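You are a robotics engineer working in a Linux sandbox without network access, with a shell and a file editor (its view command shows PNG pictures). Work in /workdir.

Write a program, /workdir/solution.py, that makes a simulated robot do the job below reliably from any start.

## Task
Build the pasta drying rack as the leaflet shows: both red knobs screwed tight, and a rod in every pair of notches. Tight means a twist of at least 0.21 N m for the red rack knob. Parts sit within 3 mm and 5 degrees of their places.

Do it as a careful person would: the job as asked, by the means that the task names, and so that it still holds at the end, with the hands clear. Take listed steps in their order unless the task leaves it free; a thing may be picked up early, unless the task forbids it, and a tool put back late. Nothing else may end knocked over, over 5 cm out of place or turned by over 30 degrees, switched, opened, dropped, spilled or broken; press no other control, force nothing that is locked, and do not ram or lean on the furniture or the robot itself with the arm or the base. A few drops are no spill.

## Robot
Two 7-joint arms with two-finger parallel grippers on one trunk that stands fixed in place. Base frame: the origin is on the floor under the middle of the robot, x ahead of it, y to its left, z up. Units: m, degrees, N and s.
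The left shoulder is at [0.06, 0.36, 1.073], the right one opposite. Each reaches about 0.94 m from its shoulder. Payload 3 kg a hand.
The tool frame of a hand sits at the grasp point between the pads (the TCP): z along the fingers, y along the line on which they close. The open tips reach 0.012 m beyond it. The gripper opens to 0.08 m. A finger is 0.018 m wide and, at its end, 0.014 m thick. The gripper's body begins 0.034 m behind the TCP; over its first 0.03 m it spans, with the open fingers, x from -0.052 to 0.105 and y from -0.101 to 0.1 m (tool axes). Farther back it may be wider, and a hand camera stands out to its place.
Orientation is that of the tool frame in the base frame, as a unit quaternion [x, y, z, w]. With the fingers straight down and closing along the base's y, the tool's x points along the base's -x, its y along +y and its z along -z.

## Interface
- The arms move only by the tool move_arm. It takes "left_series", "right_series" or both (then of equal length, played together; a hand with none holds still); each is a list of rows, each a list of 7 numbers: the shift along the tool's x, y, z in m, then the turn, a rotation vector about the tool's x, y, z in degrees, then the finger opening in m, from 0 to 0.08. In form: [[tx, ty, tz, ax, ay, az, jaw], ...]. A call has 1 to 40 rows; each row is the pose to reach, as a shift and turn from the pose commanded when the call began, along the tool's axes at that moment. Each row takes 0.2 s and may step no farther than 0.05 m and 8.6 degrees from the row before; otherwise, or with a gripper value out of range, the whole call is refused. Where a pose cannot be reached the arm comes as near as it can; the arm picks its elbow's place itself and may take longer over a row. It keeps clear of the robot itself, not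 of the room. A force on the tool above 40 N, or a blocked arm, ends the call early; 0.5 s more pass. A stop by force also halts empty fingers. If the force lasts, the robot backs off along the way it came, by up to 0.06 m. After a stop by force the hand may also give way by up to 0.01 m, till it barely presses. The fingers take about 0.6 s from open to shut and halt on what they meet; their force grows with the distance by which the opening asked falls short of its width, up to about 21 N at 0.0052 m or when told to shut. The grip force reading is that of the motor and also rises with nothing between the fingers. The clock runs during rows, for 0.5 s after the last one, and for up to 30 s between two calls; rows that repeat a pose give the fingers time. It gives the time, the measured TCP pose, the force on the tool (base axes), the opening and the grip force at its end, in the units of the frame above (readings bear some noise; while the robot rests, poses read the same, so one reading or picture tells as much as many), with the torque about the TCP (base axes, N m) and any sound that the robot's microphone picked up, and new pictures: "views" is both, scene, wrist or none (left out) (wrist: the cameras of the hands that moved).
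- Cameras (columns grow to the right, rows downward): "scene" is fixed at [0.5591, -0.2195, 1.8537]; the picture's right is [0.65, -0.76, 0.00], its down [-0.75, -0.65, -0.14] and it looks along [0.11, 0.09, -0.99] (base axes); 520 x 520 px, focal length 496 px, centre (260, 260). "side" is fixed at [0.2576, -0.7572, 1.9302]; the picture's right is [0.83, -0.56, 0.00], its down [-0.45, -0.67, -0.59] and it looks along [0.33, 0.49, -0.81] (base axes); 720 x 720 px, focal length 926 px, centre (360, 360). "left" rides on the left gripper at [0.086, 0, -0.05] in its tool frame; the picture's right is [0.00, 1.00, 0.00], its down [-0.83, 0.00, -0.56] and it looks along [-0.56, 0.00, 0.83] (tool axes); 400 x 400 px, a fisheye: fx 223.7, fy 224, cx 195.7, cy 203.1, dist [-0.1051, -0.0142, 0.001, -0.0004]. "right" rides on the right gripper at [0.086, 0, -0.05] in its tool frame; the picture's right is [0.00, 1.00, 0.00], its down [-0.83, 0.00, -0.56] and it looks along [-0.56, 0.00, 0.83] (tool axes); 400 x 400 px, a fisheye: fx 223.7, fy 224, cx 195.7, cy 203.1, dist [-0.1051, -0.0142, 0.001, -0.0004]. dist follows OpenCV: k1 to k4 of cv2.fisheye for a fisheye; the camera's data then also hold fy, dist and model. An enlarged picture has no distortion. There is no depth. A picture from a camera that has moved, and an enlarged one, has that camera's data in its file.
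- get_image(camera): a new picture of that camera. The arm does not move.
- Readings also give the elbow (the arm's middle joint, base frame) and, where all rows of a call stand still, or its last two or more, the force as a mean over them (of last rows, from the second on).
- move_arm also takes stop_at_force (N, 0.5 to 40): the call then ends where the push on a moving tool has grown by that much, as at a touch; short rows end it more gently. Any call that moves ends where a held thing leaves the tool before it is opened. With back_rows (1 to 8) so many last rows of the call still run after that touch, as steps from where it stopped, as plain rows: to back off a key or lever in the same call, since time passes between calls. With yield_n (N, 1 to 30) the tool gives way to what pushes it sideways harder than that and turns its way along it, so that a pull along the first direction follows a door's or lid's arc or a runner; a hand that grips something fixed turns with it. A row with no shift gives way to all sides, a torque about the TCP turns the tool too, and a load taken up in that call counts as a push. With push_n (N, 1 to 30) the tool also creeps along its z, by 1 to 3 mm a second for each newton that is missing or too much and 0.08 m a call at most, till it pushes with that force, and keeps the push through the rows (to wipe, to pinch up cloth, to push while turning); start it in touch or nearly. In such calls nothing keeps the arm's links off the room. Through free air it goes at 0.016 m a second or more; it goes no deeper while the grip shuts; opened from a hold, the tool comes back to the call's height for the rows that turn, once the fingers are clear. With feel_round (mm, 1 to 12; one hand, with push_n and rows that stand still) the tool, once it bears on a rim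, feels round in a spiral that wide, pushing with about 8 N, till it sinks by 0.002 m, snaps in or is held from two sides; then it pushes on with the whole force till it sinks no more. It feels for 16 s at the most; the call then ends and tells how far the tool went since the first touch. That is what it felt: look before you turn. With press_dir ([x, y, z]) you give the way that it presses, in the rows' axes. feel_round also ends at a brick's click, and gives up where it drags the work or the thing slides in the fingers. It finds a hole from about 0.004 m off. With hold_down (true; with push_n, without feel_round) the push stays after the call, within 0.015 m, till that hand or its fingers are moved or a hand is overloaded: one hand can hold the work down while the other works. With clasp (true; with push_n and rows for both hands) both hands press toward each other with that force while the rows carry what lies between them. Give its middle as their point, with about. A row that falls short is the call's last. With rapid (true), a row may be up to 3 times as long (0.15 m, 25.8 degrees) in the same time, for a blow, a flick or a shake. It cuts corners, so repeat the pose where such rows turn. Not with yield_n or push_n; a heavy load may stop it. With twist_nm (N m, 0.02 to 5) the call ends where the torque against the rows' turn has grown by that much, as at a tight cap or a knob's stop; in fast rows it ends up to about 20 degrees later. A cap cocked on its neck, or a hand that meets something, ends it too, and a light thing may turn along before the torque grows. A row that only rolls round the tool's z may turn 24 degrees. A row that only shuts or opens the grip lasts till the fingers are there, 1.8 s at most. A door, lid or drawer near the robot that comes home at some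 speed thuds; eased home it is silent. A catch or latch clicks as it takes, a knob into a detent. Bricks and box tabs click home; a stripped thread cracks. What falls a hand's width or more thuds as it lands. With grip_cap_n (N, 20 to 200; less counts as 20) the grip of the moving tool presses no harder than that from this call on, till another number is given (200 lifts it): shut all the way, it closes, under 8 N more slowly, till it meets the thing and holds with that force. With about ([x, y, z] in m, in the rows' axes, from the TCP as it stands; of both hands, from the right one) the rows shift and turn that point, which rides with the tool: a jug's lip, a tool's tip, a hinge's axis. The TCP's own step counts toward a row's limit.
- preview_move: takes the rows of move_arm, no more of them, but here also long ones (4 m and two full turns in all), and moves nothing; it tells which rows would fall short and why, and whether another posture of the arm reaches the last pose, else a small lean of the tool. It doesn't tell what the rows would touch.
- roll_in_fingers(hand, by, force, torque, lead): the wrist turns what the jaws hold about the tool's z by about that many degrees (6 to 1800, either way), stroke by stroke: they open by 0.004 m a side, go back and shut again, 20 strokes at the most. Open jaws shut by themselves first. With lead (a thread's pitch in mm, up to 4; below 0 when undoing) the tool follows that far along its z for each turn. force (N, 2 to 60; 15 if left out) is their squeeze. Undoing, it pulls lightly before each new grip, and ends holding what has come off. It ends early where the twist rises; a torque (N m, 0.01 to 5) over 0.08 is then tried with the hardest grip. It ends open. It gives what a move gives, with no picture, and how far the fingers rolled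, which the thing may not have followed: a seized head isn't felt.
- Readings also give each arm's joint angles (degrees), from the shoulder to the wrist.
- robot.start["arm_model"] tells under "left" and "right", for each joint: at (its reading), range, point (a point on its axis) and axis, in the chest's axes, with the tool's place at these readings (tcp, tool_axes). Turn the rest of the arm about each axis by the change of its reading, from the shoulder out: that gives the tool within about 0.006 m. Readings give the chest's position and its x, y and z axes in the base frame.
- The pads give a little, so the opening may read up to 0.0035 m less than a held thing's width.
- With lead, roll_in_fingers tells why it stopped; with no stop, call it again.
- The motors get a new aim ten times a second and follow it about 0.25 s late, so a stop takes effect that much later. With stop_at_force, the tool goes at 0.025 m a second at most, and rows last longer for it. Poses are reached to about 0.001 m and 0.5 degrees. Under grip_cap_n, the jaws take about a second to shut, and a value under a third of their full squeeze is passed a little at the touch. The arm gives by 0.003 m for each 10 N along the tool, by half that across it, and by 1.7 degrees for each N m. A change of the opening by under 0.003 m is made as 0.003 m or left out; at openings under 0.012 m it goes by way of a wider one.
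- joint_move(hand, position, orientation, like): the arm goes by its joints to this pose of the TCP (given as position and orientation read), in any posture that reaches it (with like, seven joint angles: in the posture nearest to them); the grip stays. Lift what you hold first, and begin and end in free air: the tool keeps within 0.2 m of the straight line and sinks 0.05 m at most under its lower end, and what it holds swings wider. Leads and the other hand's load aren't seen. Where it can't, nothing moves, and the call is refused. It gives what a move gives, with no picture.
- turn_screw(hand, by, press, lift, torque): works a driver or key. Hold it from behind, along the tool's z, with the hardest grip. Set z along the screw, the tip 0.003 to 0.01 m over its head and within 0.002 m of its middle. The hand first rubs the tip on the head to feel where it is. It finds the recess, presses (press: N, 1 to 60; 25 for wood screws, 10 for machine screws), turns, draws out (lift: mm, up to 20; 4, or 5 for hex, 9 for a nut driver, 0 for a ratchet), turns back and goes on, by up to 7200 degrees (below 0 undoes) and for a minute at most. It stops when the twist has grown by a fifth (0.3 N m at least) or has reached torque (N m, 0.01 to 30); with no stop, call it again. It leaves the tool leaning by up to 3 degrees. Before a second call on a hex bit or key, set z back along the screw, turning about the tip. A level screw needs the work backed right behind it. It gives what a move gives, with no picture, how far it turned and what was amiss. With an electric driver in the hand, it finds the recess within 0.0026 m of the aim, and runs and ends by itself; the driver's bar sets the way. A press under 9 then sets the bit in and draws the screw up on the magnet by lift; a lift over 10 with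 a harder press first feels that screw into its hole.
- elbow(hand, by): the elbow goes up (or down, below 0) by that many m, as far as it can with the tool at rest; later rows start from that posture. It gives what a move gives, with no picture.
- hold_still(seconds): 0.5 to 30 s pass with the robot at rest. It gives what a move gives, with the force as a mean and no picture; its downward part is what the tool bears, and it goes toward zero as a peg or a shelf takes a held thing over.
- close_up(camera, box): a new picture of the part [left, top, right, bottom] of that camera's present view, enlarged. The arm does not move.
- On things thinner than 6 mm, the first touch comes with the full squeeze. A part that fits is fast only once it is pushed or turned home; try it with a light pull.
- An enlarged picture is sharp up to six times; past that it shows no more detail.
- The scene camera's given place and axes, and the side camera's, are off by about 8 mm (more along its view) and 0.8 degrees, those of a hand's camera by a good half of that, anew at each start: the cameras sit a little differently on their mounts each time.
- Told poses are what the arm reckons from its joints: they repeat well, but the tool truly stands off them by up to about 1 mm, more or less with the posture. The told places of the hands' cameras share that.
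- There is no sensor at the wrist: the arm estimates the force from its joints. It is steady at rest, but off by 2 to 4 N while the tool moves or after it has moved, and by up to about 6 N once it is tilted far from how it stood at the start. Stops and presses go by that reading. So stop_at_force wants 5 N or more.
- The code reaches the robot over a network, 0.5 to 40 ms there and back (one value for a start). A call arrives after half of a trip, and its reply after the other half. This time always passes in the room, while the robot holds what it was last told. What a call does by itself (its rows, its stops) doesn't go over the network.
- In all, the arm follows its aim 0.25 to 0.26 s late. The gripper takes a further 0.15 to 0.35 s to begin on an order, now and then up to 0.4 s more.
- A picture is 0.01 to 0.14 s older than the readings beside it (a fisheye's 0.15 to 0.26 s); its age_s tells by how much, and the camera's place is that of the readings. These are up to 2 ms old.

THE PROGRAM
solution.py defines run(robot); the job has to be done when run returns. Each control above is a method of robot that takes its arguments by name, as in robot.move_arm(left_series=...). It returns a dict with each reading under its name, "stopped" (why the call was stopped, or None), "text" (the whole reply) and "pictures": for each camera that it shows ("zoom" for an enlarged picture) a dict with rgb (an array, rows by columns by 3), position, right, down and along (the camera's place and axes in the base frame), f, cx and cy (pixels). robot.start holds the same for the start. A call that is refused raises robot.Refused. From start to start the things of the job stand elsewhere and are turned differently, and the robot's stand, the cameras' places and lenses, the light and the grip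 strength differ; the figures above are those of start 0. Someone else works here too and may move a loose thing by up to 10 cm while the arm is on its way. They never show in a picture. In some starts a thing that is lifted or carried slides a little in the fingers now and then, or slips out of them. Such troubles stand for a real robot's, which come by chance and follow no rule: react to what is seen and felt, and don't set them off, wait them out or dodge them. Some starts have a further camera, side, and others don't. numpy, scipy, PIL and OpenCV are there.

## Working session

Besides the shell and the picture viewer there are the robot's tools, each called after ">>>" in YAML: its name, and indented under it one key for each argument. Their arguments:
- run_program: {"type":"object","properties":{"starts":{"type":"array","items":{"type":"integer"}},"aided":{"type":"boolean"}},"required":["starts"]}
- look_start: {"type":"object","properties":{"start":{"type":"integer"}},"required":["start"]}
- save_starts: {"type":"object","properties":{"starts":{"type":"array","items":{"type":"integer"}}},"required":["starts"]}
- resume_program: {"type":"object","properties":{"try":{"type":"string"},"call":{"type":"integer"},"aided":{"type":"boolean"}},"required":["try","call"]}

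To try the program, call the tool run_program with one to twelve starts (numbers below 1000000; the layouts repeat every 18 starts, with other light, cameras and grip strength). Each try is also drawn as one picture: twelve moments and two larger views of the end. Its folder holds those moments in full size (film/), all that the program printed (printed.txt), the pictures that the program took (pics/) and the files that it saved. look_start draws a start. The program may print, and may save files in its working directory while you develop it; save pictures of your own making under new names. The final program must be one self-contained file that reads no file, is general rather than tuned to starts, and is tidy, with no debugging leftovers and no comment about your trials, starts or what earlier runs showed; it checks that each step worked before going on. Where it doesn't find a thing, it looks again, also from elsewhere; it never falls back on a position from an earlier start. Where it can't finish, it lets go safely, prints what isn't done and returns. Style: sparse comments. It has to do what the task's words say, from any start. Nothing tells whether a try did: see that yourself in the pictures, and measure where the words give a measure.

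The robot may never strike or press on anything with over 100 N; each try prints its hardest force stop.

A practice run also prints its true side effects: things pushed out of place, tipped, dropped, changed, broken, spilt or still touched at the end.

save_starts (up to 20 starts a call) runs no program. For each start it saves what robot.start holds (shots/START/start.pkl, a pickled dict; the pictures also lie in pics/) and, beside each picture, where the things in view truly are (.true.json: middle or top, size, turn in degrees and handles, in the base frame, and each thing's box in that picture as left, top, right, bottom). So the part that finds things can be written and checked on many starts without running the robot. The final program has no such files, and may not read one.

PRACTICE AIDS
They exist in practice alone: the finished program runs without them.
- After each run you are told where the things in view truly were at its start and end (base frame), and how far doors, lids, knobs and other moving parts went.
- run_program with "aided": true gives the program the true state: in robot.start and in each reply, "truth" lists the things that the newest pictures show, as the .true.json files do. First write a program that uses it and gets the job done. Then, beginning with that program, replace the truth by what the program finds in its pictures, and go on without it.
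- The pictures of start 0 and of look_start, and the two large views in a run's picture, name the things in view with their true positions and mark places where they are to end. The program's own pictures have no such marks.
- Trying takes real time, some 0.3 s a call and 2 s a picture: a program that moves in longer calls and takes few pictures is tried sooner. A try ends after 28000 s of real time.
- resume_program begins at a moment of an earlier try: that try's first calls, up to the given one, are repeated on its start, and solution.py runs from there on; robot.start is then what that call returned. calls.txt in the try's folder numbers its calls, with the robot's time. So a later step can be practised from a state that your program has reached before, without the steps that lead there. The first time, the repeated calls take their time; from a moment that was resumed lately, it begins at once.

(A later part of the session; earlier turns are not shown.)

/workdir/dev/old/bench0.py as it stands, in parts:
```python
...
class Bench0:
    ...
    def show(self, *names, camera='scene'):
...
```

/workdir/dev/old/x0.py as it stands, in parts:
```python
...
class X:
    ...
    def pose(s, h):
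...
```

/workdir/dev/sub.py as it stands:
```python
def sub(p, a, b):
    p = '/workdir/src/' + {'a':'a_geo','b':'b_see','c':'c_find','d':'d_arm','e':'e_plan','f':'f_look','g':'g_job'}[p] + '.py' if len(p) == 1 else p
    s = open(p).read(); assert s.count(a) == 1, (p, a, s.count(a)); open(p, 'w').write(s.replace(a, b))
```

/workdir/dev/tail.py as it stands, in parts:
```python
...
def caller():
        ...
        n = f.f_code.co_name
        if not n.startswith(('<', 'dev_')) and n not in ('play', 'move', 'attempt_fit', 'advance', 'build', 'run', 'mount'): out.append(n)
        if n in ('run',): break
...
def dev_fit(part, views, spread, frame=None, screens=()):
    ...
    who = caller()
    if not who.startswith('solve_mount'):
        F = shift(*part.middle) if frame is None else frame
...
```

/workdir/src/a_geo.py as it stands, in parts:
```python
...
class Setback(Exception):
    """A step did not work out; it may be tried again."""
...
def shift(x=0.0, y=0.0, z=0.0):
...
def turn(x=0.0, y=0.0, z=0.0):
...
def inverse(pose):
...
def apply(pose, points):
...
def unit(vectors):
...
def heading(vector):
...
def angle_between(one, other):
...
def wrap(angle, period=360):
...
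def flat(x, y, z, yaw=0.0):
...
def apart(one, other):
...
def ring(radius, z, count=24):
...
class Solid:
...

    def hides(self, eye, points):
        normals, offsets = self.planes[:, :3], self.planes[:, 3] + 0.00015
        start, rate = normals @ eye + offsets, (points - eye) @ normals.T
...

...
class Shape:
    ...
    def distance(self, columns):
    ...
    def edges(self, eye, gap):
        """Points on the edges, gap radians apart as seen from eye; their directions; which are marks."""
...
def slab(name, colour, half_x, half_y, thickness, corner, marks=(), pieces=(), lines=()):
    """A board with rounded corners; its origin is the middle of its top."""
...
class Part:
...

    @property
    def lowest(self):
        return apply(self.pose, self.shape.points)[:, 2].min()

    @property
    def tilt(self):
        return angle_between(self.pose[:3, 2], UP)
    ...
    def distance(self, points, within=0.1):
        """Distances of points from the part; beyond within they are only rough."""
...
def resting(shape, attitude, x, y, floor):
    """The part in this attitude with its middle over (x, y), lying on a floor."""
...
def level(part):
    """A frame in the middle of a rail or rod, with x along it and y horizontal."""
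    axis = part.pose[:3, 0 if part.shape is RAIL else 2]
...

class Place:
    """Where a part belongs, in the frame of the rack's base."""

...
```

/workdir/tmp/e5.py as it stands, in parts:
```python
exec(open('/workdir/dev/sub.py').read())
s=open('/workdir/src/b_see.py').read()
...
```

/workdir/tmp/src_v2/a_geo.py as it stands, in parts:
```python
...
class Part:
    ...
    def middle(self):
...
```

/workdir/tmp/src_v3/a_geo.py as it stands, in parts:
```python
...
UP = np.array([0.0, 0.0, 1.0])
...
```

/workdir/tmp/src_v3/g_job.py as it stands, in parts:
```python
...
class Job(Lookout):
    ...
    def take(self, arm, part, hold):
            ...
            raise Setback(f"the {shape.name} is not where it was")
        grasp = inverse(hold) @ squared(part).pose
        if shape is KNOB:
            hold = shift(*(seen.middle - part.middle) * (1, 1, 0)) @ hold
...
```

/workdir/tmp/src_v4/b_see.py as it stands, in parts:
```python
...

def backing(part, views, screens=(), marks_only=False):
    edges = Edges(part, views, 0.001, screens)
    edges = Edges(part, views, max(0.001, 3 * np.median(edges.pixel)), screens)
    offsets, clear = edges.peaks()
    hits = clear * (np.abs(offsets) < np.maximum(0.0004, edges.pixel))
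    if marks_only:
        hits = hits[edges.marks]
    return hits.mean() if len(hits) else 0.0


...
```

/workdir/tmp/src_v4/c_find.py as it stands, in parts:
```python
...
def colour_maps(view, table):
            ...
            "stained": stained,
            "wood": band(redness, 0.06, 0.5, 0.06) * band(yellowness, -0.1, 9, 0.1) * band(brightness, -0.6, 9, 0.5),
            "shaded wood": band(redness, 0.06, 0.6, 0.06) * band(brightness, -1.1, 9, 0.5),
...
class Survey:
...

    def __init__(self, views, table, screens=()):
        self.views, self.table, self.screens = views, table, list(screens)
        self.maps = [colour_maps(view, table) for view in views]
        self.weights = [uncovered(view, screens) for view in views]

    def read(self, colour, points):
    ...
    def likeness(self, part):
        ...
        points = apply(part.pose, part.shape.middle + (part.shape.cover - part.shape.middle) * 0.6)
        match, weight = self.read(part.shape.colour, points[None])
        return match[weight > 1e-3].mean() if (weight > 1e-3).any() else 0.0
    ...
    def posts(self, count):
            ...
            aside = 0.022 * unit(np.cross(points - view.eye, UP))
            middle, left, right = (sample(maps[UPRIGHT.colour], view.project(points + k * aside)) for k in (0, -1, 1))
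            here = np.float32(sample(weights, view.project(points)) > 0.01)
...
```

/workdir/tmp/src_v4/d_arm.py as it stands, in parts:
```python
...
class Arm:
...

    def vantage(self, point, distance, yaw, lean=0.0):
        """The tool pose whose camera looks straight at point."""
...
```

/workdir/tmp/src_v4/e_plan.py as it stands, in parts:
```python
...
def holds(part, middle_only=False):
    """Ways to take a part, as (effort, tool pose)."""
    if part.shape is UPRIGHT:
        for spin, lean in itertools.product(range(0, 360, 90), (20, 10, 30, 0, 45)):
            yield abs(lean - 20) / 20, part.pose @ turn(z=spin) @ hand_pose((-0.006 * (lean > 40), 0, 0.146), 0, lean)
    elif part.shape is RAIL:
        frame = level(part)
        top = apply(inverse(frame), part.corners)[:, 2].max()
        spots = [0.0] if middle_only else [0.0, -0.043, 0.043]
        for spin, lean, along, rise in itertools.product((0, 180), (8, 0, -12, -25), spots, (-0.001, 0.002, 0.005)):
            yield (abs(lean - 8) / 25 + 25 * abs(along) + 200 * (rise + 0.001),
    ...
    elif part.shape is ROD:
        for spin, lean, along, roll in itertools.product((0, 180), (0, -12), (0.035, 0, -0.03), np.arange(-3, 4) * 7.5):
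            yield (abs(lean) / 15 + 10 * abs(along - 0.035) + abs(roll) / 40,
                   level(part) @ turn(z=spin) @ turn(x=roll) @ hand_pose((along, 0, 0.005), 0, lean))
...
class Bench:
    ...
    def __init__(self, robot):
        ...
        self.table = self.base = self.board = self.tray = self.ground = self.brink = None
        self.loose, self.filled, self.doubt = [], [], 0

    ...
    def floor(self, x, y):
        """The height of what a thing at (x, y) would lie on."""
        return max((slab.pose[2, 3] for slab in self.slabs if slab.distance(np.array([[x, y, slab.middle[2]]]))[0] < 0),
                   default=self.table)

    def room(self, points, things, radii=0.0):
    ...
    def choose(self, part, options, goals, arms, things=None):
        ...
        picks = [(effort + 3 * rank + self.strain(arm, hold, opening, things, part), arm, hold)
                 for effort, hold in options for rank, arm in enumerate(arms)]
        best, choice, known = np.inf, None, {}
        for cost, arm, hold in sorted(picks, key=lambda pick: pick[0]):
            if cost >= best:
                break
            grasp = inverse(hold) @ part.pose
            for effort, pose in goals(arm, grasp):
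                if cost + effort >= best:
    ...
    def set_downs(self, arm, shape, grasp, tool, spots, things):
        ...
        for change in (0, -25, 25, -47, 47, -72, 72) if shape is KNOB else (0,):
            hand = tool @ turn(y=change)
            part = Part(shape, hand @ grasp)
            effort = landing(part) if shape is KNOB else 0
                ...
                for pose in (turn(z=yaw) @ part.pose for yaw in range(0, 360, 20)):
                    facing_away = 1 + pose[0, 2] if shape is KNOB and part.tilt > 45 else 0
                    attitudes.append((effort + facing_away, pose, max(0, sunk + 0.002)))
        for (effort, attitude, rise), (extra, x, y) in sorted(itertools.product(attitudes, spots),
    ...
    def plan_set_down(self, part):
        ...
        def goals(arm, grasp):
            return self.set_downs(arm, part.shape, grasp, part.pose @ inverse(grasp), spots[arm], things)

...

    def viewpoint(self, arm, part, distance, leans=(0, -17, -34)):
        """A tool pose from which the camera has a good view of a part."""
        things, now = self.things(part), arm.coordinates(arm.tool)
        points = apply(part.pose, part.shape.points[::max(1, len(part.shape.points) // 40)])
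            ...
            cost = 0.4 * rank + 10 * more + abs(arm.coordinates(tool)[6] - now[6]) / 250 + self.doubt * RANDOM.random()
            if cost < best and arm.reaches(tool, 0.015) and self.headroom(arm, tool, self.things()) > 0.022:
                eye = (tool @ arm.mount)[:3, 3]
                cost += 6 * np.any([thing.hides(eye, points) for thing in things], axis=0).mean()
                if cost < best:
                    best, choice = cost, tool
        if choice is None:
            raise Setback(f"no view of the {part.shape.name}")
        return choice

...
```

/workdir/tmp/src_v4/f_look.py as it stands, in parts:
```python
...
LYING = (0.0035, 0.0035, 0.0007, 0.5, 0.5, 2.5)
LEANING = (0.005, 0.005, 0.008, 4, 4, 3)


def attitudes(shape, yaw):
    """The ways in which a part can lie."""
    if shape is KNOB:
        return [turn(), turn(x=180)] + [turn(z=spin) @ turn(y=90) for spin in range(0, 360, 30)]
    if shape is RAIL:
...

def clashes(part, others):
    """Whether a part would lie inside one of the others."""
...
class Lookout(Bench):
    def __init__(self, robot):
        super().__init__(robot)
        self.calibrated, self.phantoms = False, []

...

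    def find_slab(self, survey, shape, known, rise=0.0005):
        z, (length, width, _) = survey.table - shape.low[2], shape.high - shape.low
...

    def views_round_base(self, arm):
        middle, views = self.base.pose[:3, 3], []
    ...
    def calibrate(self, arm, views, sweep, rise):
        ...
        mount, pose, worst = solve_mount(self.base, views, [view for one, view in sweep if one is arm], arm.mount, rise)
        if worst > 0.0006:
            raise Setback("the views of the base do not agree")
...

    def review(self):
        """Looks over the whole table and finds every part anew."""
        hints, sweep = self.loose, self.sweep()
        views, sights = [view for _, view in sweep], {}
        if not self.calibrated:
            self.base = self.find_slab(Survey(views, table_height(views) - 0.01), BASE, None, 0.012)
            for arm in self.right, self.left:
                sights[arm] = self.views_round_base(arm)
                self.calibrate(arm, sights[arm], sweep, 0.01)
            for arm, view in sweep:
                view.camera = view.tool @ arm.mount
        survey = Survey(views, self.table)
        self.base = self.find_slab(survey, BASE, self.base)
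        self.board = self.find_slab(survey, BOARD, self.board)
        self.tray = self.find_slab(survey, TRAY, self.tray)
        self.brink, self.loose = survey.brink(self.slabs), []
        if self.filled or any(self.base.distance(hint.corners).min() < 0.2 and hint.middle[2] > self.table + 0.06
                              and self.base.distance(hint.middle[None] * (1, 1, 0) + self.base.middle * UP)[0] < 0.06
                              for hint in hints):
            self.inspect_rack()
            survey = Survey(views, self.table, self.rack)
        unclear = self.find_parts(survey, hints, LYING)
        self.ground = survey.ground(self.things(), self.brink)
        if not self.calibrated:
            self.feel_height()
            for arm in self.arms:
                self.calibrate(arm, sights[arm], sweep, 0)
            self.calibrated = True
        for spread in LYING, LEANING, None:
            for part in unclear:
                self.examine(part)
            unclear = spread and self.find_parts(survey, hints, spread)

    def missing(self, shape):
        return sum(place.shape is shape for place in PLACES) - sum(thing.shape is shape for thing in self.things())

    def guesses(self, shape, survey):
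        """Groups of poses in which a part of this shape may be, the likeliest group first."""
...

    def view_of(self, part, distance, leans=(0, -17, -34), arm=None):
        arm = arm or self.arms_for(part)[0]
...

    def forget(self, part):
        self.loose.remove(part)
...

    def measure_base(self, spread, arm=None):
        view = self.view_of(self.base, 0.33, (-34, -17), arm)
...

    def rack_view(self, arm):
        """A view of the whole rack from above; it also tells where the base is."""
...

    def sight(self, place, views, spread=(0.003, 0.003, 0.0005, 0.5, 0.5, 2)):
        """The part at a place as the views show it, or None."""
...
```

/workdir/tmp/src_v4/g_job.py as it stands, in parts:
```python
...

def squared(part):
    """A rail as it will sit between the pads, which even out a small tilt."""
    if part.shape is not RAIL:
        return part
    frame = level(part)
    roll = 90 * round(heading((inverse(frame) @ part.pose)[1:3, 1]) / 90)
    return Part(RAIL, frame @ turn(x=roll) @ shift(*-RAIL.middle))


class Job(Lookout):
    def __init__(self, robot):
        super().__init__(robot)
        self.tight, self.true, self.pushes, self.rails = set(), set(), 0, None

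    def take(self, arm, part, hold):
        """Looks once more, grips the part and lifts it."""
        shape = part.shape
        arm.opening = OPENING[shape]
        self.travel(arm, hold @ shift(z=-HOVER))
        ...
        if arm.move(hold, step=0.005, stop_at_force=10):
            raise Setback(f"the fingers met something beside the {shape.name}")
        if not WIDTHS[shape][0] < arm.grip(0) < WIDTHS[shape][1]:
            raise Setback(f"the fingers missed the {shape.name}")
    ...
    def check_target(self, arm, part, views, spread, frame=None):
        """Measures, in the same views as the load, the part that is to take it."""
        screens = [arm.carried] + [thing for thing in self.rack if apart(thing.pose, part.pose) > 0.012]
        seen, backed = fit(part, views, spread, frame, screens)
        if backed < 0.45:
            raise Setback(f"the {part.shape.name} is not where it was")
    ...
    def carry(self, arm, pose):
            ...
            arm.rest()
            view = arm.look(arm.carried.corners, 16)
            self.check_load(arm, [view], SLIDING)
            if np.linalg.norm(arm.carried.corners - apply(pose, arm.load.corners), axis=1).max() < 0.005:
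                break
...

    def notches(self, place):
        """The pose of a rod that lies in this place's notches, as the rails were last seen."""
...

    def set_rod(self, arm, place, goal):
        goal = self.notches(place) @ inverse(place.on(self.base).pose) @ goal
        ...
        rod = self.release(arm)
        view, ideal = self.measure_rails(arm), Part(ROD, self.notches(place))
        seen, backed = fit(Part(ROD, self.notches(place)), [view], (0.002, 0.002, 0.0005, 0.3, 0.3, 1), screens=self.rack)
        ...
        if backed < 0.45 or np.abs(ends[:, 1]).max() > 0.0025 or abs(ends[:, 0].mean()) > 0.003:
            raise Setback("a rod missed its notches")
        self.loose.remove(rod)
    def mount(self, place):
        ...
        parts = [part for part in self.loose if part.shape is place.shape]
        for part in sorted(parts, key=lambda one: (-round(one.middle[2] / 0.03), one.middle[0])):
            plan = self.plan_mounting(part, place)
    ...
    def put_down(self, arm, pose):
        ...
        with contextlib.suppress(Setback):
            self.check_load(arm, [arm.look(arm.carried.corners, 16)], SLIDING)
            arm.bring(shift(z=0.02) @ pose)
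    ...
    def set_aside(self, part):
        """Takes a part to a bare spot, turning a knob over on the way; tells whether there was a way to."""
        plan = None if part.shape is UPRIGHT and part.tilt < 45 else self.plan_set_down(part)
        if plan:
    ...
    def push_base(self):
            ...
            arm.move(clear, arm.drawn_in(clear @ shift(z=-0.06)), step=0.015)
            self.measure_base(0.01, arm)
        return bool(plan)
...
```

```bash
cd /workdir; python - <<'E'
exec(open('/workdir/dev/sub.py').read())
sub('b','''def backing(part, views, screens=(), marks_only=False):
    edges''','''def backing(part, views, screens=(), marks_only=False):
    """The share of a part's edges that the views bear out; a bar's ends have to be borne out too."""
    edges''')
sub('b','''    if marks_only:
        hits = hits[edges.marks]
    return hits.mean() if len(hits) else 0.0
''','''    marked = hits[edges.marks].mean() if edges.marks.sum() > 12 else None
    if marks_only:
        return marked or 0.0
    return min(hits.mean(), marked + 0.2) if part.shape.ends and marked is not None else hits.mean()


def best_fit(guesses, views, spread, frame=None, screens=(), enough=1.0):
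    """The fit that is borne out best, out of those from several guesses; frame may be a function of the guess."""
    fits = []
    for guess in guesses:
        try:
            fits.append(fit(guess, views, spread, frame(guess) if callable(frame) else frame, screens))
        except Setback:
            fits.append((guess, 0.0))
        if fits[-1][1] >= enough:
            break
    return max(fits, key=lambda found: found[1])


def slid(part):
    """The part, and for a rod or upright the same shifted along its length."""
    slides = (0, 0.012, -0.012, 0.024, -0.024) if part.shape.ends else (0,)
    return [Part(part.shape, part.pose @ shift(z=slide)) for slide in slides]
''')
sub('a','''    def hides(self, eye, points):
        back = inverse(self.pose)''','''    @property
    def standing(self):
        return self.shape is UPRIGHT and self.tilt < 45

    def hides(self, eye, points):
        back = inverse(self.pose)''')
sub('a','''    """A frame in the middle of a rail or rod, with x along it and y horizontal."""''','''    """A frame in the middle of a lying bar, with x along it and y horizontal."""''')
sub('a','''class Place:
''','''def squared(part):
    """A lying bar as it will sit between the pads, which even out its roll."""
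    if part.shape is KNOB or part.standing:
        return part
    frame = level(part)
    roll = heading((inverse(frame) @ part.pose)[1:3, 1])
    return Part(part.shape, frame @ turn(x=-roll if part.shape is ROD else -wrap(roll, 90)) @ inverse(frame) @ part.pose)


def evened(pose):
    """The rotation that sets the steepest axis of a pose upright."""
    axis = pose[:3, np.abs(pose[2, :3]).argmax()]
    axis = axis * np.sign(axis[2])
    return turn(*unit(np.cross(axis, UP)) * angle_between(axis, UP))


class Place:
''')
sub('c','''band(yellowness, -0.1, 9, 0.1) * band(brightness, -0.6, 9, 0.5),''','''band(yellowness, -0.05, 9, 0.1) * band(brightness, -0.45, 9, 0.4),''')
sub('c','''    def __init__(self, views, table, screens=()):
        self.views, self.table, self.screens = views, table, list(screens)
        self.maps = [colour_maps(view, table) for view in views]
        self.weights = [uncovered(view, screens) for view in views]
''','''    def __init__(self, views, table):
        self.views, self.table = views, table
        self.maps = [colour_maps(view, table) for view in views]
        self.weights = [uncovered(view, ()) for view in views]

    def without(self, parts):
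        """The same survey, blind where these parts show."""
        survey = copy.copy(self)
        survey.weights = [uncovered(view, parts) for view in self.views]
        return survey
''')
sub('c','''        match, weight = self.read(part.shape.colour, points[None])''','''        match, weight = self.read("shaded wood" if part.standing else part.shape.colour, points[None])''')
sub('c','''sample(maps[UPRIGHT.colour], view''','''sample(maps["shaded wood"], view''')
# planning
sub('e','''    if part.shape is UPRIGHT:
        for spin, lean in itertools.product(range(0, 360, 90), (20, 10, 30, 0, 45)):
            yield abs(lean - 20) / 20, part.pose @ turn(z=spin) @ hand_pose((-0.006 * (lean > 40), 0, 0.146), 0, lean)
''','''    if part.shape is UPRIGHT:
        for spin, lean in itertools.product(range(0, 360, 90), (20, 10, 30, 0, 45)):
            hand = hand_pose((-0.006 * (lean > 40), 0, 0.146), 0, lean)
            yield abs(lean - 20) / 20, squared(part).pose @ turn(z=spin) @ hand
        for spin, lean, along, rise in itertools.product((0, 180), (0, -15, -30), (0, -0.03, 0.03), (0.004, 0.009, 0.014)):
            if not middle_only and not part.standing:
                yield abs(lean) / 25 + 15 * abs(along) + 100 * rise, level(part) @ hand_pose((along, 0, rise), spin, lean)
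''')
sub('e','''(0.035, 0, -0.03), np.arange(-3, 4) * 7.5):
            yield (abs(lean) / 15 + 10 * abs(along - 0.035) + abs(roll) / 40,''','''(-0.03, 0, 0.035), np.arange(-3, 4) * 7.5):
            yield (abs(lean) / 15 + 20 * (along + 0.03) + abs(roll) / 40,''')
sub('e','''        return max((slab.pose[2, 3] for slab in self.slabs if slab.distance(np.array([[x, y, slab.middle[2]]]))[0] < 0),
                   default=self.table)
''','''        tops = [slab.pose[2, 3] for slab in self.slabs if slab.distance(np.array([[x, y, slab.pose[2, 3] - 0.002]]))[0] < 0]
        return max(tops, default=self.table)

    def laid(self, part, *without):
        """A level part as it would come to rest on what lies under it: a bar leans if that is uneven."""
        frame = shift(*part.middle) if part.shape is KNOB else level(part)
        half = apply(inverse(frame), part.corners).max(axis=0) - 0.004 * (part.shape is KNOB)
        under = [apply(inverse(frame) @ thing.pose, thing.shape.cover) for thing in self.things(*without) if not thing.standing]
        under = np.vstack(under + [[(end * half[0], 0, self.table - part.middle[2]) for end in (-1, 1)]])
        under = under[(np.abs(under[:, :2]) <= half[:2]).all(axis=1) & (under[:, 2] < 0.045)]
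        pitches = np.zeros(1) if part.shape is KNOB else np.arange(-30, 30.1, 0.5)
        heights = (under[:, 2] + np.outer(np.tan(np.radians(pitches)), under[:, 0])).max(axis=1)
        rise = heights.min() + part.middle[2] - part.lowest
        return Part(part.shape, frame @ shift(z=rise) @ turn(y=pitches[heights.argmin()]) @ inverse(frame) @ part.pose)

    def screens(self, part):
        """What may hide a part; the slabs are sunk a little, to spare the edges that lie on them."""
        sunk = [Part(slab.shape, shift(z=-0.002) @ slab.pose) for slab in self.slabs if slab.shape is not part.shape]
        return sunk + [thing for thing in self.rack + self.loose
                       if thing.shape is not part.shape or np.linalg.norm(thing.middle - part.middle) > 0.012]
''')
sub('e','''            grasp = inverse(hold) @ part.pose
''','''            grasp = inverse(hold) @ squared(part).pose
''')
sub('e','''            hand = tool @ turn(y=change)
''','''            hand = tool @ turn(y=change) if shape is KNOB else evened(tool @ grasp) @ tool
''')
sub('e','''                    facing_away = 1 + pose[0, 2] if shape is KNOB and part.tilt > 45 else 0
''','''                    facing_away = 1 + pose[0, 2] if shape in (KNOB, UPRIGHT) and part.tilt > 45 else 0
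''')
sub('e','''            return self.set_downs(arm, part.shape, grasp, part.pose @ inverse(grasp), spots[arm], things)''','''            return self.set_downs(arm, part.shape, grasp, squared(part).pose @ inverse(grasp), spots[arm], things)''')
sub('e','''    def viewpoint(self, arm, part, distance, leans=(0, -17, -34)):
        """A tool pose from which the camera has a good view of a part."""
''','''    def viewpoint(self, arm, part, distance, leans=(0, -17, -34), earlier=()):
        """A tool pose from which the camera has a good view of a part, unlike the earlier views."""
''')
sub('e','''            if cost < best and arm.reaches(tool, 0.015) and self.headroom(arm, tool, self.things()) > 0.022:
                eye = (tool @ arm.mount)[:3, 3]
''','''            eye = (tool @ arm.mount)[:3, 3]
            for view in earlier:
                swing = np.cross(unit(view.eye - part.middle), unit(eye - part.middle))
                swing = np.linalg.norm(swing) if part.shape is KNOB else abs(swing @ level(part)[:3, 0])
                cost += 8 * max(0, 0.55 - swing)
            if cost < best and arm.reaches(tool, 0.015) and self.headroom(arm, tool, self.things()) > 0.022:
''')
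g=open('/workdir/src/g_job.py').read()
i,j=g.index('def squared'),g.index('class Job'); open('/workdir/src/g_job.py','w').write(g[:i]+g[j:])
E
grep -n "attempt_fit\| fit(\|= fit(" src/[efg]_*.py | cut -c1-170
```

```text
src/f_look.py:18:def attempt_fit(part, views, spread, frame=None, screens=()):
src/f_look.py:20:        return fit(part, views, spread, frame, screens)
src/f_look.py:52:        fits = [attempt_fit(guess, survey.views, (0.006, 0.006, rise, 0, 0, 3), screens=self.rack)
src/f_look.py:163:            fits = [attempt_fit(guess, survey.views, spread, screens=self.rack) for guess in group]
src/f_look.py:199:        fits = [attempt_fit(guess, [view], spread, level(guess) if shape is RAIL else None, screens) for guess in guesses]
src/f_look.py:221:        seen, backed = attempt_fit(part, [view], LYING, screens=self.things(part, *self.slabs))
src/f_look.py:229:        seen, backed = fit(self.base, [view], (spread, spread, 0, 0, 0, 500 * spread), screens=self.rack + self.loose)
src/f_look.py:241:        seen, backed = fit(self.base, [view], (0.003, 0.003, 0, 0, 0, 1.5), screens=self.rack)
src/f_look.py:250:        seen, backed = attempt_fit(place.on(self.base), views, spread, screens=screens)
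src/g_job.py:38:        held, backed = fit(arm.carried, views, spread, arm.tool)
src/g_job.py:46:        seen, backed = fit(part, views, spread, frame, screens)
src/g_job.py:117:        seen, _ = fit(upright, [view], (0.0006, 0.0006, 0, 0, 0, 3), screens=[arm.carried, rail])
src/g_job.py:180:        seen, backed = fit(knob, [view], (0.0004, 0.0004, 0.003, 0, 0, 0))
src/g_job.py:193:        seen, backed = fit(Part(KNOB, shift(z=0.003) @ knob.pose), [view], (0.001, 0.001, 0.004, 0, 0, 0))
src/g_job.py:253:        seen, backed = fit(Part(ROD, self.notches(place)), [view], (0.002, 0.002, 0.0005, 0.3, 0.3, 1), screens=self.rack)
```

```bash
cd /workdir; python - <<'E'
exec(open('/workdir/dev/sub.py').read())
f=open('/workdir/src/f_look.py').read()
def cut(a,b,new):
    global f
    i=f.index(a); j=f.index(b,i) if b else len(f); f=f[:i]+new+f[j:]
cut('LEANING =','\n\ndef attitudes','''LEANING = (0.005, 0.005, 0.008, 4, 4, 3)
SURE = {UPRIGHT: 0.6, RAIL: 0.64, KNOB: 0.8, ROD: 0.72}
''')
cut('def attempt_fit','def clashes','')
cut('    def find_slab','    def views_round_base','''    def find_slab(self, survey, shape, known=None, screens=(), rise=0.0005):
        if known:
            seen, backed = best_fit([known], survey.views, (0.002, 0.002, rise, 0, 0, 1), screens=screens)
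            if backed > 0.6:
                return seen
        z, (length, width, _) = survey.table - shape.low[2], shape.high - shape.low
        changes = {BASE: [], TRAY: [turn(z=90)], BOARD: [shift(*way) for way in ring(0.02, 0, 4)]}[shape]
        others = [other for other in self.slabs if shape is not BASE and other.shape is not shape]
        groups = [[known]] if known else []
        groups += [[Part(shape, flat(x, y, z, yaw) @ change) for change in [shift(), *changes]]
                   for x, y, yaw in survey.bars(shape.colour, z, length, width, 3)]
        fits = [best_fit(group, survey.views, (0.006, 0.006, rise, 0, 0, 3), screens=screens, enough=0.8)
                for group in groups if not clashes(group[0], others)]
        slab, backed = max(fits, key=lambda found: found[1] * (0.5 + survey.likeness(found[0])), default=(None, 0))
        if backed < 0.35:
            raise Setback(f"the {shape.name} was not found")
        return Part(shape, slab.pose @ turn(z=180)) if known and slab.pose[:3, 0] @ known.pose[:3, 0] < 0 else slab

''')
f=f.replace('worst > 0.0006','worst > 0.002')
cut('    def review','    def missing','''    def review(self):
        """Looks over the whole table and finds every part anew."""
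        hints, sweep = self.loose, self.sweep()
        views, sights = [view for _, view in sweep], {}
        if not self.calibrated:
            self.base = self.find_slab(Survey(views, table_height(views) - 0.01), BASE, rise=0.012)
            for arm in self.right, self.left:
                sights[arm] = self.views_round_base(arm)
                self.calibrate(arm, sights[arm], sweep, 0.01)
            for arm, view in sweep:
                view.camera = view.tool @ arm.mount
        survey = Survey(views, self.table)
        self.base = self.find_slab(survey, BASE, self.base, self.rack)
        self.tray = self.find_slab(survey, TRAY, self.tray, hints)
        self.board = self.find_slab(survey, BOARD, self.board, hints)
        self.brink = survey.brink(self.slabs)
        if self.calibrated:
            view, strays = self.inspect_rack()
            survey, hints = Survey([*views, view], self.table), hints + strays
        self.loose = []
        unclear = self.find_parts(survey.without(self.rack), hints, LYING)
        self.ground = survey.without(self.rack).ground(self.things(), self.brink)
        if not self.calibrated:
            self.feel_height()
            for arm in self.arms:
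                self.calibrate(arm, sights[arm], sweep, 0)
            self.calibrated = True
        for number in range(4):
            for part in unclear:
                self.examine(part)
            unclear = self.find_parts(survey.without(self.rack + self.loose), hints, LEANING) if number < 3 else []

''')
cut('    def guesses','    def view_of','''    def ways_to_lie(self, shape, x, y, yaw, floor, *without):
        flats = [resting(shape, attitude, x, y, floor) for attitude in attitudes(shape, yaw)]
        leaning = [self.laid(part, *without) for part in flats]
        return flats + [one for one, part in zip(leaning, flats) if apart(one.pose, part.pose) > 0.002]

    def guesses(self, shape, survey, thorough):
        """Groups of poses in which a part of this shape may be, the likeliest group first."""
        if shape is UPRIGHT:
            for flip, (x, y) in itertools.product((0, 180), BOARD_HOLES):
                yield [Part(shape, self.board.pose @ turn(z=flip) @ shift(x, y, 0.0075))]
            for x, y, _ in survey.posts(4):
                yield [resting(shape, turn(z=yaw), x, y, self.floor(x, y)) for yaw in (0, 30, 60)]
        length, width, height = {UPRIGHT: (0.17, 0.022, 0.025), RAIL: (0.244, 0.026, 0.028),
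                                 KNOB: (0.024, 0.024, 0.025), ROD: (0.233, 0.01, 0.02)}[shape]
        for x, y, yaw in survey.bars(shape.colour, self.table + height, length, width, self.missing(shape) + 5):
            floor = self.floor(x, y) + (0.0085 if shape is ROD and self.floor(x, y) == self.tray.pose[2, 3] else 0)
            group = self.ways_to_lie(shape, x, y, yaw, floor)
            yield (group if thorough else group[:len(attitudes(shape, yaw))])[::3 if shape is KNOB else 1]
        if shape is ROD and thorough and self.filled:
            z = self.base.pose[2, 3] + RAIL_SEAT_Z + RAIL_Z
            for x, y, yaw in survey.bars(shape.colour, z + 0.005, length, width, 8):
                if self.base.distance(np.array([[x, y, self.base.middle[2]]]))[0] < 0.06:
                    yield self.ways_to_lie(shape, x, y, yaw, z - 0.006)

    def find_parts(self, survey, hints, spread):
        """Adds the missing parts that the wide views bear out; gives those that need a closer look."""
        return [part for shape in (UPRIGHT, ROD, RAIL, KNOB) if self.missing(shape)
                for part in self.find(shape, survey, [hint for hint in hints if hint.shape is shape], spread)]

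    def find(self, shape, survey, hints, spread):
        found, thorough = [], spread is LEANING
        for group in itertools.chain([[hint] for hint in hints], self.guesses(shape, survey, thorough)):
            if sum(worth > 0.65 for worth, _ in found) >= self.missing(shape):
                break
            part, backed = best_fit(group, survey.views, spread, screens=self.screens(group[0]))
            worth = backed * min(1, 0.3 + survey.likeness(part))
            worth *= 0.7 ** sum(other.shape is shape and clashes(part, [other]) for other in self.phantoms)
            worth *= 0.6 if read_plan(self.brink, part.middle[None])[0] < 0.02 else 1
            rivals = [one for one in found if clashes(part, [one[1]])]
            least = 0.25 if thorough else 0.35 if part.standing else 0.48
            if worth > least and not clashes(part, self.things()) and all(worth > other for other, _ in rivals):
                found = [one for one in found if one not in rivals] + [(worth, part)]
        found = sorted(found, key=lambda one: -one[0])[:self.missing(shape)]
        for _, part in found:
            self.loose.append(part)
            if shape is UPRIGHT and self.stored(part):
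                flipped = apply(inverse(self.board.pose), part.middle)[1] * BOARD_HOLES[0][1] < 0
                self.board.put(self.board.pose @ turn(z=180 * flipped))
        return [part for worth, part in found if worth < 0.55 or thorough or not self.stored(part)]

    def stored(self, part):
        """Whether this is an upright that stands in the board, or a rod that lies straight on the tray."""
        if part.shape is ROD:
            ends = apply(inverse(self.tray.pose) @ part.pose, [(0, 0, -0.1), (0, 0, 0.1)])
            return abs(ends[0, 0] - ends[1, 0]) < 0.006 and (np.abs(ends.mean(axis=0)) < (0.115, 0.012, 0.02)).all()
        return part.standing and self.board.distance(part.corners).min() < -0.004

''')
cut('    def view_of','    def forget','''    def view_of(self, part, distance, leans=(0, -17, -34), arm=None, earlier=()):
        arm = arm or self.arms_for(part)[0]
        arm.opening = 0.08
        self.travel(arm, self.viewpoint(arm, part, distance, leans, earlier))
        arm.rest()
        return arm.look(part.corners, 18)

    def sure(self, shape):
        """The backing that a close view gives to a part that truly is there."""
        return SURE[shape] - 0.03 * min(self.doubt, 3)

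    def identify(self, part, views):
        """The way of lying that close views bear out best, and its backing."""
        shape, screens, seen = part.shape, self.screens(part), part
        if part.standing:
            return best_fit([part], views, LYING, screens=screens)
        spread, frame = ((0.002, 0.002, 0.0007, 2, 2, 10), None) if shape is KNOB else ((0.004, 0.004, 0.004, 6, 3, 2), level)
        for _ in range(2):
            (x, y, _), yaw = seen.middle, heading(level(seen)[:3, 0])
            guesses = slid(seen) + self.ways_to_lie(shape, x, y, yaw, self.floor(x, y), part)
            seen, backed = best_fit(guesses, views, spread, frame, screens, enough=0.9)
        if shape is KNOB and backed < self.sure(KNOB) and len(views) > 1:
            return best_fit([seen], views, (0.003, 0.003, 0.005, 15, 15, 15), screens=screens)
        return seen, backed

    def examine(self, part):
        """Looks at a loose part from two sides to tell how it lies; forgets it if it is not there."""
        views, knob = [], part.shape is KNOB
        for _ in range(2):
            views.append(self.view_of(part, 0.18 if knob else 0.27, (0, -17) if knob else (-17, 0, -34), earlier=views))
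            if knob and len(views) == 1:
                part.put(shift(*red_middle(views[0], part.middle) - part.middle) @ part.pose)
            seen, backed = self.identify(part, views)
            part.put(seen.pose)
            if backed < 0.42 or knob and backed > 0.9:
                break
        if backed < self.sure(part.shape) or clashes(part, self.things(part)):
            self.forget(part)

''')
f=f.replace('''        seen, backed = attempt_fit(part, [view], LYING, screens=self.things(part, *self.slabs))
        if backed < 0.5 or apart''','''        seen, backed = best_fit([part], [view], LYING, screens=self.screens(part))
        if backed < self.sure(part.shape) or apart''')
cut('    def measure_base','    def rack_view','''    def measure_base(self, arm, way):
        """Finds the base after a push, during which it may have slid this way along the fingers."""
        view = self.view_of(self.base, 0.33, (-34, -17), arm)
        guesses = [Part(BASE, shift(*way * slide) @ self.base.pose) for slide in (0, 0.025, -0.025)]
        seen, backed = best_fit(guesses, [view], (0.01, 0.01, 0, 0, 0, 5), screens=self.rack + self.loose, enough=0.8)
        if backed < 0.55:
            raise Setback("the base is not where it was expected")
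        self.base = seen

''')
cut('    def sight',None,'''    def sight(self, place, views, spread=(0.003, 0.003, 0.0005, 0.5, 0.5, 2), least=0.55):
        """The part at a place as the views show it, or None."""
        part = place.on(self.base)
        seen, backed = best_fit([part], views, spread, screens=self.screens(part))
        return seen if backed > least else None

    def notches(self, place):
        """The pose of a rod that lies in this place's notches, as the rails were last seen."""
        one, other = (apply(rail.pose, (place.offset[1, 3], 0, ROD_Z)) for rail in self.rails)
        return flat(*(one + other) / 2, heading(other - one)) @ turn(y=90)

    def in_notches(self, place, views):
        ideal = Part(ROD, self.notches(place))
        seen, backed = best_fit([ideal], views, (0.002, 0.002, 0.0005, 0.3, 0.3, 1), screens=self.screens(ideal))
        ends = apply(inverse(level(ideal)) @ level(seen), [(-HOLE_X, 0, 0), (HOLE_X, 0, 0)])
        return backed > 0.58 and np.abs(ends[:, 1]).max() < 0.0025 and abs(ends[:, 0].mean()) < 0.003

    def inspect_rack(self):
        """Finds out which places are filled; gives the view from above and the parts that sit only near their places."""
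        views = [self.rack_view(self.left)]
        views.append(self.view_of(Part(BASE, self.base.pose @ shift(z=0.1)), 0.36, (0, -17), self.left))
        filled, strays, self.rails = [], [], []
        for place in PLACES:
            shape = place.shape
            if any(other not in filled for other in PLACES[:PLACES.index(place)] if other.shape is not shape
                   and (shape is ROD or other.offset[0, 3] == place.offset[0, 3])):
                continue
            if shape is ROD and self.in_notches(place, views):
                filled.append(place)
                continue
            least = 0.62 if shape is KNOB else 0.4 if shape is UPRIGHT and place in self.filled else 0.55
            seen = self.sight(place, views, (0.003, 0.003, 0.005, 1.5, 1.5, 2), least)
            error = seen and np.abs(seen.middle - place.on(self.base).middle)
            if seen and shape is not ROD and error[:2].max() < 0.01 and error[2] < (0.016 if shape is KNOB else 0.004):
                filled.append(place)
                self.rails += [seen] * (shape is RAIL)
            elif seen:
                strays.append(seen)
        self.filled, self.rails = filled, None
        return views[0], strays

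''')
f=f.replace("self.calibrated, self.phantoms = False, []","self.calibrated, self.phantoms, self.rails = False, [], None")
open('/workdir/src/f_look.py','w').write(f)
sub('b','''def backing(part, views, screens=(), marks_only=False):''','''def backing(part, views, screens=()):''')
sub('b','''    marked = hits[edges.marks].mean() if edges.marks.sum() > 12 else None
    if marks_only:
        return marked or 0.0
    return min(hits.mean(), marked + 0.2) if part.shape.ends and marked is not None else hits.mean()
''','''    return min(hits.mean(), hits[edges.marks].mean() + 0.2) if part.shape.ends and edges.marks.sum() > 12 else hits.mean()
''')
sub('g','''self.tight, self.true, self.pushes, self.rails = set(), set(), 0, None''','''self.tight, self.true, self.pushes = set(), set(), 0''')
sub('g','''            raise Setback(f"the fingers met something beside the {shape.name}")
        if not WIDTHS''','''            self.snags.append(hold)
            raise Setback(f"the fingers met something beside the {shape.name}")
        if not WIDTHS''')
sub('e','''self.loose, self.filled, self.doubt = [], [], 0''','''self.loose, self.filled, self.snags, self.doubt = [], [], [], 0''')
sub('e','''                 for effort, hold in options for rank, arm in enumerate(arms)]
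''','''                 for effort, hold in options for rank, arm in enumerate(arms)
                 if not any(apart(hold, snag) < 0.015 and abs(hold[:3, 1] @ snag[:3, 1]) > 0.95 for snag in self.snags)]
''')
sub('g','''        held, backed = fit(arm.carried, views, spread, arm.tool)
        if backed < 0.5:''','''        guesses = slid(arm.carried) if spread is SLIDING else [arm.carried]
        held, backed = best_fit(guesses, views, spread, arm.tool, enough=0.75)
        if backed < self.sure(arm.load) - 0.06:''')
sub('g','''        screens = [arm.carried] + [thing for thing in self.rack if apart(thing.pose, part.pose) > 0.012]
        seen, backed = fit(part, views, spread, frame, screens)
        if backed < 0.45:''','''        seen, backed = fit(part, views, spread, frame, [arm.carried, *self.screens(part)])
        if backed < 0.5:''')
sub('g','''            view = arm.look(arm.carried.corners, 16)
            self.check_load(arm, [view], SLIDING)
''','''            view = arm.look_at_load()
            self.check_load(arm, [view], SLIDING)
''')
sub('g','''[arm.look(arm.carried.corners, 16)], SLIDING)''','''[arm.look_at_load()], SLIDING)''')
sub('d','''    def vantage(self''','''    def look_at_load(self):
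        points = apply(self.grasp, self.load.cover)
        return self.look(apply(self.tool, points[points[:, 0] > 0] if self.load is ROD else points), 16)

    def vantage(self''')
g=open('/workdir/src/g_job.py').read()
i,j=g.index('    def notches'),g.index('    def set_rod'); g=g[:i]+g[j:]
i,j=g.index('        view, ideal = self.measure_rails'),g.index('            raise Setback("a rod missed'); g=g[:i]+'        if not self.in_notches(place, [self.measure_rails(arm)]):\n'+g[j:]
open('/workdir/src/g_job.py','w').write(g)
sub('g','''key=lambda one: (-round(one.middle[2] / 0.03), one.middle[0])):''','''key=lambda one: (self.stored(one), -round(one.middle[2] / 0.03), one.middle[0])):''')
sub('g','''plan = None if part.shape is UPRIGHT and part.tilt < 45 else self.plan_set_down(part)''','''plan = None if part.standing else self.plan_set_down(part)''')
sub('g','''self.measure_base(0.01, arm)''','''self.measure_base(arm, (self.base.pose @ spot)[:3, 1])''')
sub('g','''        if shape is KNOB:
            hold = shift(*(seen.middle - part.middle) * (1, 1, 0)) @ hold''','''        if shape is KNOB:
            hold = shift(*(seen.middle - part.middle) * (1, 1, 0)) @ hold''')
E
sed -i "s/'attempt_fit'/'best_fit', 'identify', 'look_at_load'/; s/if not who.startswith('solve_mount'):/if not who.startswith(('solve_mount', 'sight_planes')):/" dev/tail.py; cat dev/mock.py
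```

```text
exec(open('/workdir/dev/lib.py').read())
import types, traceback
def true_parts(T):
    P=[]
    for n,ts in T.items():
      for t in ts:
        c=np.array(t['centre'])
        if 'upright' in n: P.append(Part(UPRIGHT,flat(*c,t['yaw'])@shift(z=-.0795)))
        if 'rail' in n: P.append(Part(RAIL,flat(*c,t['yaw']+90)@turn(x=t['tilt'])@shift(z=-.009)))
        if 'knob' in n: P.append(Part(KNOB,flat(*c,t['yaw'])@turn(x=t['tilt'])@shift(z=-.011)))
        if 'drying rod' in n: P.append(Part(ROD,flat(*c,t['yaw'])@turn(x=t['tilt'])))
    return P
def fit(part,views,spread,frame=None,screens=()): return Part(part.shape,part.pose.copy()),1.0
Arm.look=lambda self,*a,**k: types.SimpleNamespace(eye=(self.tool@self.mount)[:3,3])
class R:
    class Refused(Exception): pass
class Mock(Job):
    def __init__(self,s):
        r=R(); r.start=pickle.load(open(f'/workdir/shots/{s}/start.pkl','rb')); self.s=s
        super().__init__(r); self.readings=dict(r.start,text=''); self.rows=0; self.notes=[]; self.first=True; self.worst=1; self.t0=time.time()
    def call(self,name,**a):
        for arm in self.arms:
            rows=a.get(arm.side+'_series')
            if rows:
                T=arm.tool; self.rows+=len(rows)+2.5
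                for r in rows: self.worst=min(self.worst,arm.slack(T@twist(np.array(r[:6]))))
                P=T@twist(np.array(rows[-1][:6]))
                self.readings[arm.side+'_position']=P[:3,3]; self.readings[arm.side+'_orientation']=Rotation.from_matrix(P[:3,:3]).as_quat()
                self.readings[arm.side+'_finger_gap']=rows[-1][6] or self.width
        return dict(stopped=None,text='')
    def review(self):
        self.sweep()
        if not self.first: return
        self.first=False
        T=truth_of(self.s); self.table=.74; self.loose=true_parts(T); b=T['pasta rack base'][0]
        self.base=Part(BASE,flat(*b['centre'],b['yaw'])@shift(z=.015))
        U=sorted([p.middle for p in self.loose if p.shape is UPRIGHT],key=lambda m:m[0])
        self.board=Part(BOARD,flat(*U[0][:2],.756,heading(U[1]-U[0]))@shift(-.015,.06))
        rods=[p for p in self.loose if p.shape is ROD]
        self.tray=Part(TRAY,flat(*np.mean([r.middle for r in rods],axis=0)[:2],.744,heading(rods[0].pose[:3,2])))
        left=self.tray.middle[1]+1.08
        self.brink=np.float32(np.minimum(GRID[...,0]-.552,min(left,.74)-GRID[...,1])); self.ground=np.float32(np.minimum(self.brink,np.minimum(.98-GRID[...,0],GRID[...,1]+.3)))
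        for p in self.loose:
            if p.shape in (RAIL,KNOB): self.view_of(p,.18 if p.shape is KNOB else .27)
    def examine(self,part):
        self.view_of(part,.18 if part.shape is KNOB else .27)
        x,y,_=part.middle
        if part.shape is KNOB:
            A=turn() if part.tilt<40 else turn(x=180) if part.tilt>150 else turn(z=heading(part.pose[:3,2]))@turn(y=90)
            part.put(resting(KNOB,A,x,y,.74).pose)
        elif getattr(self,'tipping',0): part.put(resting(RAIL,turn(z=heading(part.pose[:3,0])),x,y,.74).pose)
    def slide(self,r):
        self.width=0; low=Arm.lower; Arm.lower=lambda a,d,f: low(a,.006,f) or True
        ok=super().slide(r); Arm.lower=low
        if ok: self.notes.append('slide')
        return ok
    def tip(self,r):
        self.tipping=1; ok=super().tip(r); self.tipping=0
        if ok: self.notes.append('tip')
        return ok
    def take(self,arm,part,hold):
        self.width=np.mean(WIDTHS[part.shape]); super().take(arm,part,hold); self.pick='%s%s%d'%(part.shape.name[:3],arm.side[0].upper(),slant(hold))
    def release(self,arm,*a):
        if len(self.notes)>int(os.environ.get("N",32)) or time.time()-self.t0>120: raise KeyboardInterrupt
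        self.notes.append(self.pick+'>%d'%slant(arm.tool)+('@%.2f,%.2f'%tuple(arm.tool[:2,3]) if arm.tool[2,3]<.8 else '')); return super().release(arm,*a)
    def screw(self,arm,place,axis,idle):
        arm.grip(.038); arm.move(shift(z=.05)@arm.tool); self.tight.add(place); self.notes.append(self.pick)
    def inspect_rack(self): self.rack_view(self.left); self.view_of(Part(BASE, self.base.pose @ shift(z=0.1)), 0.36, (0, -17), self.left)
    def push_base(self):
        ok=super().push_base()
        if ok: self.notes.append('push(%.3f,%.3f,%d)'%(*self.base.middle[:2],heading(self.base.pose[:3,0])))
        return ok
for s in eval(sys.argv[1]):
    t=time.time(); m=Mock(s)
    try: m.build(); m.park()
    except KeyboardInterrupt: pass
    except Exception: traceback.print_exc()
    P=PushPlanner(m)
    print(s,m.undone() or 'OK','cpu %d sim %d short %.3f slack %.3f'%(time.time()-t,m.rows*.2,P.shortfall(*P.start),m.worst),' '.join(m.notes),flush=True)
```

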